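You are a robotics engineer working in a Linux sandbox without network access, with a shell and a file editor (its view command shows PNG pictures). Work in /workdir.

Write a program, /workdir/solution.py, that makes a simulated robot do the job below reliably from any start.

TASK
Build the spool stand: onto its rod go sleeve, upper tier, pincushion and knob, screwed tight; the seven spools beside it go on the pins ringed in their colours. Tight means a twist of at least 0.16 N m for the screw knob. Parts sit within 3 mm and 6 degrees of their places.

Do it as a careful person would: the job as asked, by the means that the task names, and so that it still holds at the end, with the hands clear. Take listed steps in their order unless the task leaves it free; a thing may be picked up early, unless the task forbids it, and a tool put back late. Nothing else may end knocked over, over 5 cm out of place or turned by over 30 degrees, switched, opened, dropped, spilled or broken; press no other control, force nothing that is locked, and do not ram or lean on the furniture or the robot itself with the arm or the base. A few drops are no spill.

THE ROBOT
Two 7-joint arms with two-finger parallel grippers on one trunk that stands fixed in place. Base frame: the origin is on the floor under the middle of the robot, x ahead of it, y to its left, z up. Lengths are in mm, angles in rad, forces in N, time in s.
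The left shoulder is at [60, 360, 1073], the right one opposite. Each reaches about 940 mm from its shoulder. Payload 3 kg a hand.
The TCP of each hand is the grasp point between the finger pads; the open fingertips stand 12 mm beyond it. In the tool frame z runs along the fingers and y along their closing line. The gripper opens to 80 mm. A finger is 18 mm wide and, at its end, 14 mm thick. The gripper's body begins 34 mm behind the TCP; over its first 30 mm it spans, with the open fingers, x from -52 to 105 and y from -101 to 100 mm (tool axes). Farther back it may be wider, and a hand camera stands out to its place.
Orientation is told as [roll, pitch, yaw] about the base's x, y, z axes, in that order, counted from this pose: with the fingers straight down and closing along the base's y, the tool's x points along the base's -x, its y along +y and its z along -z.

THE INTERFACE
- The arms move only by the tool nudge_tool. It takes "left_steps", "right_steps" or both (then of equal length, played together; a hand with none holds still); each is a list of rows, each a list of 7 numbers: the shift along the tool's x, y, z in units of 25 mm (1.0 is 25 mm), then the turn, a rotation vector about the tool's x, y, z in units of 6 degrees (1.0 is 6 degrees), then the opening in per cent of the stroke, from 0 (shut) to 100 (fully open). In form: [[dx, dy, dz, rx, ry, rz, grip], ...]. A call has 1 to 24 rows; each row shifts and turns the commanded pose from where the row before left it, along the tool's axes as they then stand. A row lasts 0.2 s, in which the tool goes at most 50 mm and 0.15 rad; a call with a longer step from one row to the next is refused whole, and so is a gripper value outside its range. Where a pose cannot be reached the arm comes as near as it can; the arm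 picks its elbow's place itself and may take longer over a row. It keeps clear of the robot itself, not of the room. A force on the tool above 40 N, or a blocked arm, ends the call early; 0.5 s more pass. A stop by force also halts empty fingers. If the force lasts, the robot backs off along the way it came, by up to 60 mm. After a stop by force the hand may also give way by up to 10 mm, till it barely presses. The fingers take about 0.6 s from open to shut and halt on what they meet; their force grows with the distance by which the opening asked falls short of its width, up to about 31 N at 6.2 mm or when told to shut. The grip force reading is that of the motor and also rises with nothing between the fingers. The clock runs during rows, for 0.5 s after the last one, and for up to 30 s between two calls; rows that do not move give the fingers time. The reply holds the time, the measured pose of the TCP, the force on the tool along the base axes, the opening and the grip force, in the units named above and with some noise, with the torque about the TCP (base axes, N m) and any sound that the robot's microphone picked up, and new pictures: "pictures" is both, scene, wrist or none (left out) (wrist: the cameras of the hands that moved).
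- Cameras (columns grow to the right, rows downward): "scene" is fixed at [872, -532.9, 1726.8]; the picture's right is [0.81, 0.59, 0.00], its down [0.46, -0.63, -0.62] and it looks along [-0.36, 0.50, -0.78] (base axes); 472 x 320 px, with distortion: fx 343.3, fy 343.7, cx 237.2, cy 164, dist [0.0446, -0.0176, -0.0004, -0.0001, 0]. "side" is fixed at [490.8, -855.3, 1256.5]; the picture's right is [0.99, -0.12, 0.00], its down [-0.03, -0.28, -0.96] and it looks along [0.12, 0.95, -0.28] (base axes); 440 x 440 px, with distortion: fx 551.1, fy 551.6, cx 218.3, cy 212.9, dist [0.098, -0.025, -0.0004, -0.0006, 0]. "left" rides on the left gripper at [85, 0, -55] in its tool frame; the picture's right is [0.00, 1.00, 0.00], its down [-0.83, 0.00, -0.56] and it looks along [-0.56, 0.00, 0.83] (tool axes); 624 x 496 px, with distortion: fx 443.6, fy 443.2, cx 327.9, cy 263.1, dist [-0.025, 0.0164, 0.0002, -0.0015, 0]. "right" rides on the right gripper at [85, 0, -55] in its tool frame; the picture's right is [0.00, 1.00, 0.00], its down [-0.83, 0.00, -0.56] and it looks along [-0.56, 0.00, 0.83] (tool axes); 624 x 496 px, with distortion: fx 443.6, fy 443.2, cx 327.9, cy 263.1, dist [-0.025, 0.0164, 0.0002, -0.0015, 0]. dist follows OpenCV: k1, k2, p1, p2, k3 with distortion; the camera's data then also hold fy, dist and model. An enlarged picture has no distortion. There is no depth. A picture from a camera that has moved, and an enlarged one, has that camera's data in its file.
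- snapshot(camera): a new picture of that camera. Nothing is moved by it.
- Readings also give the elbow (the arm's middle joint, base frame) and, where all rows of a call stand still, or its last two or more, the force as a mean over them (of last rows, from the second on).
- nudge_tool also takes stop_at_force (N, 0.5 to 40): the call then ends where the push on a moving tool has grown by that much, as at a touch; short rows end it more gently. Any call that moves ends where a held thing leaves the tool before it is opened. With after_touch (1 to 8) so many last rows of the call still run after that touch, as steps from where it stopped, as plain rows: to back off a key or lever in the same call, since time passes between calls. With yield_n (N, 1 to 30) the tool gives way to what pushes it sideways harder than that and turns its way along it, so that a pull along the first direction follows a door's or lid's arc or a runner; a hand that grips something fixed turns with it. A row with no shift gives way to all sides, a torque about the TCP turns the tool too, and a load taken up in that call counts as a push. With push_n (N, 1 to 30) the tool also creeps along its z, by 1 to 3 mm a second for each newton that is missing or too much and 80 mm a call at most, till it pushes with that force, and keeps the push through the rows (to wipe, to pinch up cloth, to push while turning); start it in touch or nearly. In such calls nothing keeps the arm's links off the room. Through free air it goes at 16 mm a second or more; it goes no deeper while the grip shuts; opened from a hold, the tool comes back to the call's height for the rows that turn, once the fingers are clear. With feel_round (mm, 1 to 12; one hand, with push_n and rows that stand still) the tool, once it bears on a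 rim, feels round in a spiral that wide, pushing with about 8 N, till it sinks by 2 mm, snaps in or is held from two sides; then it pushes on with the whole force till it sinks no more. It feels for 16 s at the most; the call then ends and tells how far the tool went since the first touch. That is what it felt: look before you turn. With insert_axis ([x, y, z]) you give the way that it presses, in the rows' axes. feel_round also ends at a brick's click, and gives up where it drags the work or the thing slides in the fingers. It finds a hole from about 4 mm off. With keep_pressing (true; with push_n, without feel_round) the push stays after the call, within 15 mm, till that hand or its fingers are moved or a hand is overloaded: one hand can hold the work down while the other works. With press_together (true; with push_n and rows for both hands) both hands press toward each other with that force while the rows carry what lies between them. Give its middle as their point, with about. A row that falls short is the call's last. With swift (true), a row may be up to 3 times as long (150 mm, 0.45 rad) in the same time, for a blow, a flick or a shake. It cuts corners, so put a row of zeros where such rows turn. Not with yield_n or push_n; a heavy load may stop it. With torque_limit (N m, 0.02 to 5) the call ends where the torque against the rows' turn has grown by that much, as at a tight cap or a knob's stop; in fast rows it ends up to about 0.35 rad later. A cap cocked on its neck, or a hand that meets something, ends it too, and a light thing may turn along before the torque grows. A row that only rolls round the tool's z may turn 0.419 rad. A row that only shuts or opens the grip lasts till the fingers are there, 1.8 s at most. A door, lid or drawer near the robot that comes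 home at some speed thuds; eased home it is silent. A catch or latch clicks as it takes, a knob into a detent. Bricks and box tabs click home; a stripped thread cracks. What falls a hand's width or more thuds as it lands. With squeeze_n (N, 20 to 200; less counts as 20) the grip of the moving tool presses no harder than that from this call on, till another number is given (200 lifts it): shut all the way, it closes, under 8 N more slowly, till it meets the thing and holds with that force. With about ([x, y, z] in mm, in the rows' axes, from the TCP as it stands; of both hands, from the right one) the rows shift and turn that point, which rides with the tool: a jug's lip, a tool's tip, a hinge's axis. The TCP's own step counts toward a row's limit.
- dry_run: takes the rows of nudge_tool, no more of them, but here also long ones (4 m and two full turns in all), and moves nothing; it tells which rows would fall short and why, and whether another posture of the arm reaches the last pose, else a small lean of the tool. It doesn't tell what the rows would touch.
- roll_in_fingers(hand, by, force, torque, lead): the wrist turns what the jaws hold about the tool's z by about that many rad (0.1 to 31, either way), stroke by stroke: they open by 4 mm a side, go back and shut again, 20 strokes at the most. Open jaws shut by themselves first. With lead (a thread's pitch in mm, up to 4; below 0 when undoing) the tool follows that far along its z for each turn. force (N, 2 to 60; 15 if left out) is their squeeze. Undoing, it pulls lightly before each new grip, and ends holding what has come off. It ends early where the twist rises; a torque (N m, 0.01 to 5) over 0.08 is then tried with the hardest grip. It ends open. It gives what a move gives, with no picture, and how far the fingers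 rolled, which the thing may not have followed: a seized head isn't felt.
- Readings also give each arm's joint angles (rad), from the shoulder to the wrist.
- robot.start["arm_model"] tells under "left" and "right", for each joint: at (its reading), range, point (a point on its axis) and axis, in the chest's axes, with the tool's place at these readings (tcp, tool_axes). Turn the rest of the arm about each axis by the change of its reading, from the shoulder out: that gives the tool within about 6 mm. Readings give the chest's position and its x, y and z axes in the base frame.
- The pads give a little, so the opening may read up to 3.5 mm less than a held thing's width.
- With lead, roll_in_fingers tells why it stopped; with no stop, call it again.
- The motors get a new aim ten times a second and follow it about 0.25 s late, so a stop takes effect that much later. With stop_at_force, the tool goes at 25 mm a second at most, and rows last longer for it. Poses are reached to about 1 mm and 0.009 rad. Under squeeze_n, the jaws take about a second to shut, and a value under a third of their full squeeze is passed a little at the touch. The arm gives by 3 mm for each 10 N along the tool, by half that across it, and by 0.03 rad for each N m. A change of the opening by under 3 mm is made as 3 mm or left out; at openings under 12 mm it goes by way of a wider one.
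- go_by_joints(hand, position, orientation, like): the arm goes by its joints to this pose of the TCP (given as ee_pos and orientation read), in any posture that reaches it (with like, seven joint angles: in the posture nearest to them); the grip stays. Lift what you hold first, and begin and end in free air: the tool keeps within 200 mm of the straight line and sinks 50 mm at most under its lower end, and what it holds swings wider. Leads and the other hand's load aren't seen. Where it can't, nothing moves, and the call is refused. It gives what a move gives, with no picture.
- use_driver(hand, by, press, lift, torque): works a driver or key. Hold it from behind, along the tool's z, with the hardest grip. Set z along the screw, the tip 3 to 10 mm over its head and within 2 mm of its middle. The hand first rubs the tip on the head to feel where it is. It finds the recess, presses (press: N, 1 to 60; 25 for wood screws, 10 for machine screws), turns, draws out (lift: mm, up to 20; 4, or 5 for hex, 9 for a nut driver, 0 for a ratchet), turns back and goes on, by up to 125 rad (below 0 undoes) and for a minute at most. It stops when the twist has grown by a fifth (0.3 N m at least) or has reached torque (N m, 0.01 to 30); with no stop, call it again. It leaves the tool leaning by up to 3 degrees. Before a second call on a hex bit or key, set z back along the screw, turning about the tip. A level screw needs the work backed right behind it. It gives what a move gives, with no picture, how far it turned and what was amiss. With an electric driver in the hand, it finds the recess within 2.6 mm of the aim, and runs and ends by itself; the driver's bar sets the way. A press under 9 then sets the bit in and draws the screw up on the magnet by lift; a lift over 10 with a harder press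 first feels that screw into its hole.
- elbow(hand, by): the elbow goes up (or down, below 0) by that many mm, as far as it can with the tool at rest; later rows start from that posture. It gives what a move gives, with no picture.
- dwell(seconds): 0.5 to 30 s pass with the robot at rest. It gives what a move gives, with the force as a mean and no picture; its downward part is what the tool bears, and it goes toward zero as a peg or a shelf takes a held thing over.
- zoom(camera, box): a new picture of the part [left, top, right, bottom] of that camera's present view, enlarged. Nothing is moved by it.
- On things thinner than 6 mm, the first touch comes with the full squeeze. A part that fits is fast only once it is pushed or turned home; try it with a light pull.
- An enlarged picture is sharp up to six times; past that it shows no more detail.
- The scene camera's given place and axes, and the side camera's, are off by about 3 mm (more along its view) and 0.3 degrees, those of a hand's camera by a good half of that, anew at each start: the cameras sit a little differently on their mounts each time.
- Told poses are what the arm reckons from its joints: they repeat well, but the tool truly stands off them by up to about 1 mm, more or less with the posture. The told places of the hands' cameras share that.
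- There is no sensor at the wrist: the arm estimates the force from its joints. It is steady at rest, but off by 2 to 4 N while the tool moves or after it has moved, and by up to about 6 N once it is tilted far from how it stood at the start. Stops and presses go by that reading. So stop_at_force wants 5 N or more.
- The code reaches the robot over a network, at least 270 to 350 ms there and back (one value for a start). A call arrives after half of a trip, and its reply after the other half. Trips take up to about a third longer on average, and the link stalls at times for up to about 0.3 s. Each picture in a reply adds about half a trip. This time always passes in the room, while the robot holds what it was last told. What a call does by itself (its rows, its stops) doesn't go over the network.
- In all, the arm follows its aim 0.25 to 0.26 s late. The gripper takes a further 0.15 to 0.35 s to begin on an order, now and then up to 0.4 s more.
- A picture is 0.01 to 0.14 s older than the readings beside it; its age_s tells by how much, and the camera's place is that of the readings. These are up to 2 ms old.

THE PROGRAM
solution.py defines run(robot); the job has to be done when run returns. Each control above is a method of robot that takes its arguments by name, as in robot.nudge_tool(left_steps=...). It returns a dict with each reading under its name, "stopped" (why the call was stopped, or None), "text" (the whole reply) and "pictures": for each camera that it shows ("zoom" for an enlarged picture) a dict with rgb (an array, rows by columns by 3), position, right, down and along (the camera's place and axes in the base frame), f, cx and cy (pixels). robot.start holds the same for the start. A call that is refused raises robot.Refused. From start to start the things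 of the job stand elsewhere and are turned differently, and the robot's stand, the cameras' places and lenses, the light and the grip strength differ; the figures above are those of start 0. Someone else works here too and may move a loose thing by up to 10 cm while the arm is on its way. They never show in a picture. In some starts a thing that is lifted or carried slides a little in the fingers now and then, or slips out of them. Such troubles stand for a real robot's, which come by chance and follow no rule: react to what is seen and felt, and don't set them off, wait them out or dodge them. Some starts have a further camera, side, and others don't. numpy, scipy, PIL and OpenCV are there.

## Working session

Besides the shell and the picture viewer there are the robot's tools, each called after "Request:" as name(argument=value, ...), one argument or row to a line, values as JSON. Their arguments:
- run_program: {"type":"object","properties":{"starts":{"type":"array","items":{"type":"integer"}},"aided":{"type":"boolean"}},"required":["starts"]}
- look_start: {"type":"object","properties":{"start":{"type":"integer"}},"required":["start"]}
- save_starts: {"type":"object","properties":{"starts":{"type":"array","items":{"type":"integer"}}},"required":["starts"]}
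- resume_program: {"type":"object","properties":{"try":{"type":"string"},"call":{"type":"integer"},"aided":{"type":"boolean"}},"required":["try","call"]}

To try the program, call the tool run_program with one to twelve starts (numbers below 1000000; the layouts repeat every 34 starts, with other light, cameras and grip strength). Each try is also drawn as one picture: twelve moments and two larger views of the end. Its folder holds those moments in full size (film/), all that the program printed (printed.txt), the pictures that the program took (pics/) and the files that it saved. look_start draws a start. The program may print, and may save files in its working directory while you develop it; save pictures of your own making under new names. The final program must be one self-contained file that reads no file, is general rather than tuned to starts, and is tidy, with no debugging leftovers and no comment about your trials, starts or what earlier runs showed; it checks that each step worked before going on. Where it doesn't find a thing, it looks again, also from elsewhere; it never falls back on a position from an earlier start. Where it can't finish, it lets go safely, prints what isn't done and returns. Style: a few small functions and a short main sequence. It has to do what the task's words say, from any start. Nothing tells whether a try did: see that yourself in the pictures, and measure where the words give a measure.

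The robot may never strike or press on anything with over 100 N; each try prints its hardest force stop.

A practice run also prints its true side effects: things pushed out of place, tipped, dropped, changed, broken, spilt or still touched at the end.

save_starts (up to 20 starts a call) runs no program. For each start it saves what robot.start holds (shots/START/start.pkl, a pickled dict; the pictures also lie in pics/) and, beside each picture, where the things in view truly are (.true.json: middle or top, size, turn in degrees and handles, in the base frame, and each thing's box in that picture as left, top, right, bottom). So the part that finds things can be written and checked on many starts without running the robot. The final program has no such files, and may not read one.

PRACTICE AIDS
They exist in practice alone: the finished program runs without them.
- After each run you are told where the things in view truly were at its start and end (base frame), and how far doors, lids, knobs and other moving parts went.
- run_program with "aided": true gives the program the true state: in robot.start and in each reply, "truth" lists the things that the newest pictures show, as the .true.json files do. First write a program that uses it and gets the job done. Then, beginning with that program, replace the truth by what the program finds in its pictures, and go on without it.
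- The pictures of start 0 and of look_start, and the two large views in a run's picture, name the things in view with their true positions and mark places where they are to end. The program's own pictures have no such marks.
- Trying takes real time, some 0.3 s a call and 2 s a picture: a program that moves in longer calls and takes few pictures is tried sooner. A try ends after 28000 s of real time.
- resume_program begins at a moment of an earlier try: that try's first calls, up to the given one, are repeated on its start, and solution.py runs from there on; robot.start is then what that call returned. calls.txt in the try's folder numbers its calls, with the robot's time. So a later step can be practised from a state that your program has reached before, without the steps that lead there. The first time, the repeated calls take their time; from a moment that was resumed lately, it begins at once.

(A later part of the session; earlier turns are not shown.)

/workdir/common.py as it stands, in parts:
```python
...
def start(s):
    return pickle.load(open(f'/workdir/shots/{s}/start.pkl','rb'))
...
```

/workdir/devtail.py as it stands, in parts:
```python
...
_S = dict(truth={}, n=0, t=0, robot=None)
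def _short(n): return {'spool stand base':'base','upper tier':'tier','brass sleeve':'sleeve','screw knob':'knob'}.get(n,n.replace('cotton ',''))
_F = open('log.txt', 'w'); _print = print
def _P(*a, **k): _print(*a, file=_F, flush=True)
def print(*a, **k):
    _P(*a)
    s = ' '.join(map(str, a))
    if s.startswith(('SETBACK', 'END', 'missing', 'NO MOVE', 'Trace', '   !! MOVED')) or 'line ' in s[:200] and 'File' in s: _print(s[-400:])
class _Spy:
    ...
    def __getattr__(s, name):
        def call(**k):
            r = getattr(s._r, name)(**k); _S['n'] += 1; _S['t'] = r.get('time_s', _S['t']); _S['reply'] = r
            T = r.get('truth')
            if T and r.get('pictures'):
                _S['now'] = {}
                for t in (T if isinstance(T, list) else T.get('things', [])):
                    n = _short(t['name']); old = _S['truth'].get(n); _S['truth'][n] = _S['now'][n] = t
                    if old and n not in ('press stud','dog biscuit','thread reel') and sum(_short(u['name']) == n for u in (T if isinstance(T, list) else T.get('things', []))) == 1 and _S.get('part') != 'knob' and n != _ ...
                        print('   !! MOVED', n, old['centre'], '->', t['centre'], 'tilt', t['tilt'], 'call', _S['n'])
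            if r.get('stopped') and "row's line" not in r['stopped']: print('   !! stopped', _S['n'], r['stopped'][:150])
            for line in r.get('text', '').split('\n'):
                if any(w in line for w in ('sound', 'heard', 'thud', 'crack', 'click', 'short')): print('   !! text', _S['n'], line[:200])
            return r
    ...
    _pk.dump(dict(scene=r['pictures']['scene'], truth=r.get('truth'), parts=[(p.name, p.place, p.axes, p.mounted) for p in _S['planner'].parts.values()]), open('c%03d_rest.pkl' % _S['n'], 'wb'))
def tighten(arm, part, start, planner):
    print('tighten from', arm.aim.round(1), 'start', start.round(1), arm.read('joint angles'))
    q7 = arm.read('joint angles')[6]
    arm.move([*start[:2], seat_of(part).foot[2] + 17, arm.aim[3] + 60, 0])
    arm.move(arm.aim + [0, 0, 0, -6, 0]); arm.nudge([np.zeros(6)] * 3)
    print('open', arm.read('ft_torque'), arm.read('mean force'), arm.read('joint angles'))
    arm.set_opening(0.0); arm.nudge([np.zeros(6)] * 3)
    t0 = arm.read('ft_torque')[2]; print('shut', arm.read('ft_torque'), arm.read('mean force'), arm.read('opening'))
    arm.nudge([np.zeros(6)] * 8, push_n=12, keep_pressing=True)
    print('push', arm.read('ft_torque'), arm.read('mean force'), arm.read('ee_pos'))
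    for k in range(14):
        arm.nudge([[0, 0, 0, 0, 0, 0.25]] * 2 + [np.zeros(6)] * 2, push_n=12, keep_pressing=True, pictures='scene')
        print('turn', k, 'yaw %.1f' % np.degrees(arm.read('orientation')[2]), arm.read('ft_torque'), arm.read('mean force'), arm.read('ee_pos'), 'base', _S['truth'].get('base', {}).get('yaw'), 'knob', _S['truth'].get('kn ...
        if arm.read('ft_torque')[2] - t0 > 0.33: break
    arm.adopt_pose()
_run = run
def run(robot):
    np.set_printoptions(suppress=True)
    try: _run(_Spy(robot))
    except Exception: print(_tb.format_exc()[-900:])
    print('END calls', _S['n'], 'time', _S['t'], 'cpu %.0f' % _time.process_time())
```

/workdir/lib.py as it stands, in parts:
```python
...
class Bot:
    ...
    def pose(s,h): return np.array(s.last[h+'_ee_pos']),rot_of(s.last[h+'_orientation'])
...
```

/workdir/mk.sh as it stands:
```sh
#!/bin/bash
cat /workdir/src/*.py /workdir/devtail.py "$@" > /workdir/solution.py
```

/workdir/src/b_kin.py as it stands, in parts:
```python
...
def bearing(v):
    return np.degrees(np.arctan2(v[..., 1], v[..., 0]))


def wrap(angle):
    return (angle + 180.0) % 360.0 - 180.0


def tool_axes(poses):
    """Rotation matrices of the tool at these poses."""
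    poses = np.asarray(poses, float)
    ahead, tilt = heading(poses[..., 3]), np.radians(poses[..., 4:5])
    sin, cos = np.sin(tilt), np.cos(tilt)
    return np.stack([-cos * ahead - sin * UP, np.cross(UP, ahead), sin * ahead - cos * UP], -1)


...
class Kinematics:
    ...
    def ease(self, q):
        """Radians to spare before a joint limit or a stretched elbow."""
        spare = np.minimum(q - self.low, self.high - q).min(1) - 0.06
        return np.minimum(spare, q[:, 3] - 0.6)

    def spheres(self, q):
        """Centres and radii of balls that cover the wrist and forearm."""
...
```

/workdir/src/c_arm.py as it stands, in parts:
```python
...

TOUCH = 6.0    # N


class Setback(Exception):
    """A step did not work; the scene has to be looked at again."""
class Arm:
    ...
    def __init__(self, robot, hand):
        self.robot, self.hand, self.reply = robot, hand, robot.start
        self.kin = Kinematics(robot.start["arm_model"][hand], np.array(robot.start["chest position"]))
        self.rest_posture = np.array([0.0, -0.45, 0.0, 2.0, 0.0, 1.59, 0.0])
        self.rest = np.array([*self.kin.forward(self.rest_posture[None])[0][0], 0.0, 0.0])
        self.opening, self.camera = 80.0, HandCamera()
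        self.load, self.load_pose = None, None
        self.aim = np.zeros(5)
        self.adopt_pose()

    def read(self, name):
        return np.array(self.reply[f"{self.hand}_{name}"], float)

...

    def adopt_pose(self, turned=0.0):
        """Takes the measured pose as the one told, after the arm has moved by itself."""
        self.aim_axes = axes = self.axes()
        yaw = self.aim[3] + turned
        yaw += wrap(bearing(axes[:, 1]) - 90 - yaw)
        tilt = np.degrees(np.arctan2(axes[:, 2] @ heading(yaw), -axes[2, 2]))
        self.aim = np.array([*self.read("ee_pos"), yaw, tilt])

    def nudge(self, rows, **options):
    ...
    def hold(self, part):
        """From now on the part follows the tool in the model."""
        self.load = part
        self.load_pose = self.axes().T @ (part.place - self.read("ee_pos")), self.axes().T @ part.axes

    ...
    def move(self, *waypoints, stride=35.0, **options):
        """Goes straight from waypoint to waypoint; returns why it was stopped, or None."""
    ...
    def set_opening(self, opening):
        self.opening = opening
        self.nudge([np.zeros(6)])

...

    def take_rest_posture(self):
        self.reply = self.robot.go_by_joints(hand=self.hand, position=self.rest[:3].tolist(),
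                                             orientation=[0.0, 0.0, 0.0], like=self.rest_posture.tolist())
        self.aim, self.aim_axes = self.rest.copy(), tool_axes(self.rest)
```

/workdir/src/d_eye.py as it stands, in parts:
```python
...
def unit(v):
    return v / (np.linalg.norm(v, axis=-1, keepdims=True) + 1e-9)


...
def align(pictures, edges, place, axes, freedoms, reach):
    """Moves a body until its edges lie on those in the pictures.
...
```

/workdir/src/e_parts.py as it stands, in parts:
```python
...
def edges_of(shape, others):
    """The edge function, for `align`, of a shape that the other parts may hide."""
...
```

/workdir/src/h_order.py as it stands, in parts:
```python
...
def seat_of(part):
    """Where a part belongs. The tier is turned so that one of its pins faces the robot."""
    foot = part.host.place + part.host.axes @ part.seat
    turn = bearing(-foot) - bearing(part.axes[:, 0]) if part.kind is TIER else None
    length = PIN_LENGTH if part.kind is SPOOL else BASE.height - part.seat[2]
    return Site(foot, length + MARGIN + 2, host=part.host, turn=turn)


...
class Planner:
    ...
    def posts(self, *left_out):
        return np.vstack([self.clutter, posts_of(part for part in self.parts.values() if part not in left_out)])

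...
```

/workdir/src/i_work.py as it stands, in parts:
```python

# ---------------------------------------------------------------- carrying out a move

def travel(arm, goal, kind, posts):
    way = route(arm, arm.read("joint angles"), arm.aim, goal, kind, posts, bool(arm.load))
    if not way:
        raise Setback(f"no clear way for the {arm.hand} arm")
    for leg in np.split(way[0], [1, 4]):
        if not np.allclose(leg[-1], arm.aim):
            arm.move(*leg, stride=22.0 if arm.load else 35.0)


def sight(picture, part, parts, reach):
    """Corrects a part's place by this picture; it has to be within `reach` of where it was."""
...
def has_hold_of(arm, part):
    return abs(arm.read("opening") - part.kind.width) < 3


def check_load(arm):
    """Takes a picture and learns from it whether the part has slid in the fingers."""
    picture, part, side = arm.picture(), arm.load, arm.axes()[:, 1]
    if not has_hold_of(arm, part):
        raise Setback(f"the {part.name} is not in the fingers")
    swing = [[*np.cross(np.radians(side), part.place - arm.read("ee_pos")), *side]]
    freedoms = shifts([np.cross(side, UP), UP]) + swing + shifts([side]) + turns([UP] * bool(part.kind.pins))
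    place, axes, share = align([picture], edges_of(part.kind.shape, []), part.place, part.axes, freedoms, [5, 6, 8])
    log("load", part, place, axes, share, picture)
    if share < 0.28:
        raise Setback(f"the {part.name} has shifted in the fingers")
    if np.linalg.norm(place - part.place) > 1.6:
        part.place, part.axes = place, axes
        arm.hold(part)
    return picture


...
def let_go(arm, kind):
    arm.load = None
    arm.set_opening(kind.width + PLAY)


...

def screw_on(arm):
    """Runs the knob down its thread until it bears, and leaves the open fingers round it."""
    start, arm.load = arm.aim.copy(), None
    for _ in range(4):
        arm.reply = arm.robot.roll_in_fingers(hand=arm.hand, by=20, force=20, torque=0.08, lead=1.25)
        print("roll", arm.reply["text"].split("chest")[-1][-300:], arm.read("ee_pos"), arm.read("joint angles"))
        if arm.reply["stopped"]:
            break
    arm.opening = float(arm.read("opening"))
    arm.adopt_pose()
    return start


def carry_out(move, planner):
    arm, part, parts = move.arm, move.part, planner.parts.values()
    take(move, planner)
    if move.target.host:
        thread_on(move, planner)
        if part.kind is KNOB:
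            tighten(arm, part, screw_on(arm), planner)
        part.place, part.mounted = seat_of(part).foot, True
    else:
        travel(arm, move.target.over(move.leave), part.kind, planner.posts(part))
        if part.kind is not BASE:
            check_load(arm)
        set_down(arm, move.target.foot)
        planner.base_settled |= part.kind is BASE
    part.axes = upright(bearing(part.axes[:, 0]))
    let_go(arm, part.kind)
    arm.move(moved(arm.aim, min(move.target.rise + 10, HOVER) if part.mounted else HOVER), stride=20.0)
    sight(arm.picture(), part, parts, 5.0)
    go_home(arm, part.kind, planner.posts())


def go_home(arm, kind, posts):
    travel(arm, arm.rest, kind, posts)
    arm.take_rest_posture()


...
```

```bash
cd /workdir && export OMP_NUM_THREADS=1
python - <<'E'
s=open('src/g_plan.py').read()
a=s.index("def route("); b=s.index("    def is_clear(")
s=s[:a]+'''def route(arm, q, start, goal, kind, posts, loaded=False):
    """A short clear way up, across and down to the goal: its waypoints and the last posture."""
    def exits(pose, level):
        inward, rise = unit((arm.kin.shoulder - pose[:3]) * [1, 1, 0]) @ np.eye(3, 5), max(level - pose[2], 0)
        return [[pose, moved(pose, min(first, rise)), moved(pose, rise) + back * inward]
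                for first, back in ((rise, 0), (0, 70), (40, 70), (0, 150))]
    low, high = sorted([start[2], goal[2]])
    levels = [*(high + np.array([0, 25, 55, 95, 145, 205])), *np.arange(high - 45, low + 20, -45)]
    ways = np.array([out + back[::-1] for level in levels for out, back in product(exits(start, level), exits(goal, level))])
    lengths = np.linalg.norm(np.diff(ways[..., :3], axis=1), axis=2).sum(1)
    ways = ways[np.argsort(lengths + np.abs(ways[:, 2:4, 2] - high).sum(1))]

'''+s[b:]
s=s.replace("sound &= (ease > 0) & (arm_room(arm, postures, posts) > margin * (0 < leg < 4))","sound &= (ease > 0) & (arm_room(arm, postures, posts) > (margin + 5) * (0 < leg < 4))")
s=s.replace("arm_room(arm, q, posts) - 2)","arm_room(arm, q, posts) - 6)")
open('src/g_plan.py','w').write(s)

s=open('src/c_arm.py').read()
s=s.replace("self.aim = np.zeros(5)\n","self.aim, self.trail = np.zeros(5), []\n")
s=s.replace("    def adopt_pose(self, turned=0.0):","    def adopt_pose(self):").replace("""        yaw = self.aim[3] + turned
        yaw += wrap(bearing(axes[:, 1]) - 90 - yaw)
""","""        yaw = self.aim[3] + wrap(bearing(axes[:, 1]) - 90 - self.aim[3])
""")
s=s.replace("""    def take_rest_posture(self):""","""    def roll(self, by):
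        \"\"\"Turns a screw part by so many radians; returns why it ended sooner, or None.\"\"\"
        self.reply = self.robot.roll_in_fingers(hand=self.hand, by=by, force=20, torque=0.08 if by > 0 else 0.6,
                                                lead=PITCH * np.sign(by))
        self.opening = float(self.read("opening"))
        self.adopt_pose()
        return self.reply["stopped"]

    def take_rest_posture(self):""")
s=s.replace("self.aim, self.aim_axes = self.rest.copy(), tool_axes(self.rest)","self.aim, self.aim_axes, self.trail = self.rest.copy(), tool_axes(self.rest), []")
s=s.replace("TOUCH = 6.0    # N\n","TOUCH = 6.0    # N\nPITCH = 1.25\n")
open('src/c_arm.py','w').write(s)

s=open('src/i_work.py').read()
s=s.replace("""            arm.move(*leg, stride=22.0 if arm.load else 35.0)
""","""            arm.move(*leg, stride=22.0 if arm.load else 35.0)
        arm.trail += list(leg)
    log_way(arm, way, posts)
""")
s=s.replace("""    place, axes, share = align([picture], edges_of(part.kind.shape, []), part.place, part.axes, freedoms, [5, 6, 8])
""","""    near, far = (align([picture], edges_of(part.kind.shape, []), part.place, part.axes, freedoms, reach)
                 for reach in ([0.1], [6, 8, 10]))
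    place, axes, share = far if far[2] > near[2] + 0.08 else near
""")
a=s.index("def screw_on("); b=s.index("def carry_out(")
s=s[:a]+'''def run_down(arm, knob):
    """Turns the knob down its thread until it bears; if it doesn't get there, off again."""
    level, arm.load = seat_of(knob).foot[2] + KNOB.hold, None
    if any(arm.roll(20) for _ in range(4)) and arm.aim[2] < level + 4:
        arm.move([*arm.aim[:2], level, arm.aim[3] + 45, 0])
        return
    for _ in range(4):
        if arm.roll(-20) or has_hold_of(arm, knob):
            break
    if has_hold_of(arm, knob):
        knob.place, arm.opening = arm.aim[:3] - KNOB.hold * UP, 0.0
        arm.hold(knob)
    raise Setback("the knob does not run down its thread")


def tighten(arm):
    """Twists the knob well past what is asked, pressing down so that the stand stays put."""
    idle = max(arm.read("ft_torque")[2], 0.0)
    arm.set_opening(0.0)
    arm.nudge([np.zeros(6)] * 6, push_n=9, keep_pressing=True)
    for _ in range(20):
        arm.nudge([[0, 0, 0, 0, 0, 0.3]] * 2, push_n=9, keep_pressing=True, torque_limit=0.3)
        print("twist", arm.read("ft_torque")[2], idle, arm.read("ee_pos"), np.degrees(arm.read("orientation")[2]).round(1))
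        if tight := arm.read("ft_torque")[2] - idle > 2 * TIGHT:
            break
    let_go(arm, KNOB)
    arm.adopt_pose()
    return tight


'''+s[b:]
s=s.replace("            tighten(arm, part, screw_on(arm), planner)\n","            run_down(arm, part)\n            part.tight = tighten(arm)\n")
s=s.replace("arm.move(moved(arm.aim, min(move.target.rise + 10, HOVER) if part.mounted else HOVER), stride=20.0)","arm.move([*arm.aim[:2], move.leave[2] + np.clip(move.target.rise, 35, HOVER), arm.aim[3], move.leave[4]], stride=20.0)")
s=s.replace('''    travel(arm, arm.rest, kind, posts)
    arm.take_rest_posture()
''','''    """Takes the empty hand to rest: by a new way, or else by the way that it came."""
    if route(arm, arm.read("joint angles"), arm.aim, arm.rest, kind, posts):
        travel(arm, arm.rest, kind, posts)
    else:
        print("RETRACE")
        arm.move(*arm.trail[::-1], arm.rest)
    arm.take_rest_posture()
''')
s=s.replace('''    try:
        go_home(arm, part.kind, planner.posts())
    except Setback:
        arm.move([*arm.aim[:2], 1200, *arm.aim[3:]], arm.rest, stop_at_force=15)
        arm.take_rest_posture()
''','''    go_home(arm, part.kind, planner.posts())
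''')
s=s.replace("# ---------------------------------------------------------------- carrying out a move\n","# ---------------------------------------------------------------- carrying out a move\n\nTIGHT = 0.16    # N m\n\n")
open('src/i_work.py','w').write(s)

s=open('devtail.py').read()
a=s.index("def tighten("); b=s.index("_run = run")
s=s[:a]+'''def log_way(arm, way, posts):
    q = arm.read('joint angles'); d = np.abs(q - way[1]); c = np.linalg.norm(arm.kin.spheres(q[None])[0] - arm.kin.spheres(way[1][None])[0], axis=2)[0]
    _P('  %3d way dq %.2f dwrist %.0f room %.0f ease %.2f' % (_S['n'], d.max(), c[[0,1,2,3,4,9,10,11,12]].max(), arm_room(arm, q[None], posts)[0], arm.kin.ease(q[None])[0]))
'''+s[b:]
s=s.replace("'NO MOVE', 'Trace',","'NO MOVE', 'RETRACE', 'Trace',")
s=s.replace("_F = open('log.txt', 'w'); _print = print","_F = open('log.txt', 'w'); _print = print; _ALL = []")
s=s.replace("            T = r.get('truth')\n","            T = r.get('truth'); _ALL.append((_S['n'], name, k, {a: b for a, b in r.items() if a not in ('pictures', 'text', 'truth')}))\n")
s=s.replace("    print('END calls'","    _pk.dump(_ALL, open('all.pkl', 'wb'))\n    print('END calls'")
open('devtail.py','w').write(s)
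E
./mk.sh; (python plan_test.py 0 2 3 4 5 6 7 9 10 11 12 13 14 15 16 17 > o1.txt 2>&1 &); python plan_test.py 18 19 20 21 22 23 24 25 26 27 28 29 30 31 32 33 > o2.txt 2>&1; sleep 20; cat o1.txt o2.txt | awk '{m=0; for(i=4;i<=NF;i++){ if(match($i,/\([0-9]+\)/)){c=substr($i,RSTART+1,RLENGTH-2)+0; if(c>m)m=c}; if($i ~ /^\*/ || $i=="FAIL") x=x" "$i}; print $1,$2,$3,"max",m,x,($0~/FAIL/?$NF:""); x=""}'
```

```text
0 S 53s max 12  *oran:L0(1) *base:L0(0) *knob:R-35(12) 
2 S 10s max 17  
3 g 9s max 10  
4 g 11s max 14  *knob:R0(6) 
5 g 42s max 10  *slee:R0(9) *base:R20(1) 
6 g 14s max 12  *whit:R40(12) 
7 S 11s max 10  
9 S 21s max 9  *base:R20(1) 
10 g 5s max 10  FAIL spool
11 g 8s max 14  
12 g 13s max 10  *knob:R35(9) 
13 g 11s max 10  
14 S 25s max 11  *blue:L0(1) *base:R20(1) *knob:R35(11) 
15 g 10s max 10  
16 S 25s max 15  *base:L20(1) *knob:R35(15) 
17 g 10s max 10  
18 g 11s max 9  
19 g 12s max 15  
20 S 14s max 19  *blue:R30(6) *gree:L40(11) 
21 S 30s max 18  *base:L0(0) *slee:L0(12) 
22 g 12s max 14  *gree:L-35(8) 
23 g 10s max 16  
24 S 23s max 16  *base:L20(1) *knob:R0(6) 
25 g 13s max 10  *slee:L15(10) 
26 g 11s max 21  
27 g 12s max 24  *blue:R40(24) 
28 g 13s max 20  *knob:R-35(20) 
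29 S 68s max 9  *pinc:L0(1) *blue:L0(7) *base:L20(1) FAIL knob
30 S 7s max 14  
31 S 20s max 10  *base:R20(1) *gree:L40(10) 
32 g 18s max 22  *base:L20(1) *knob:R0(7) 
33 g 12s max 15  
```

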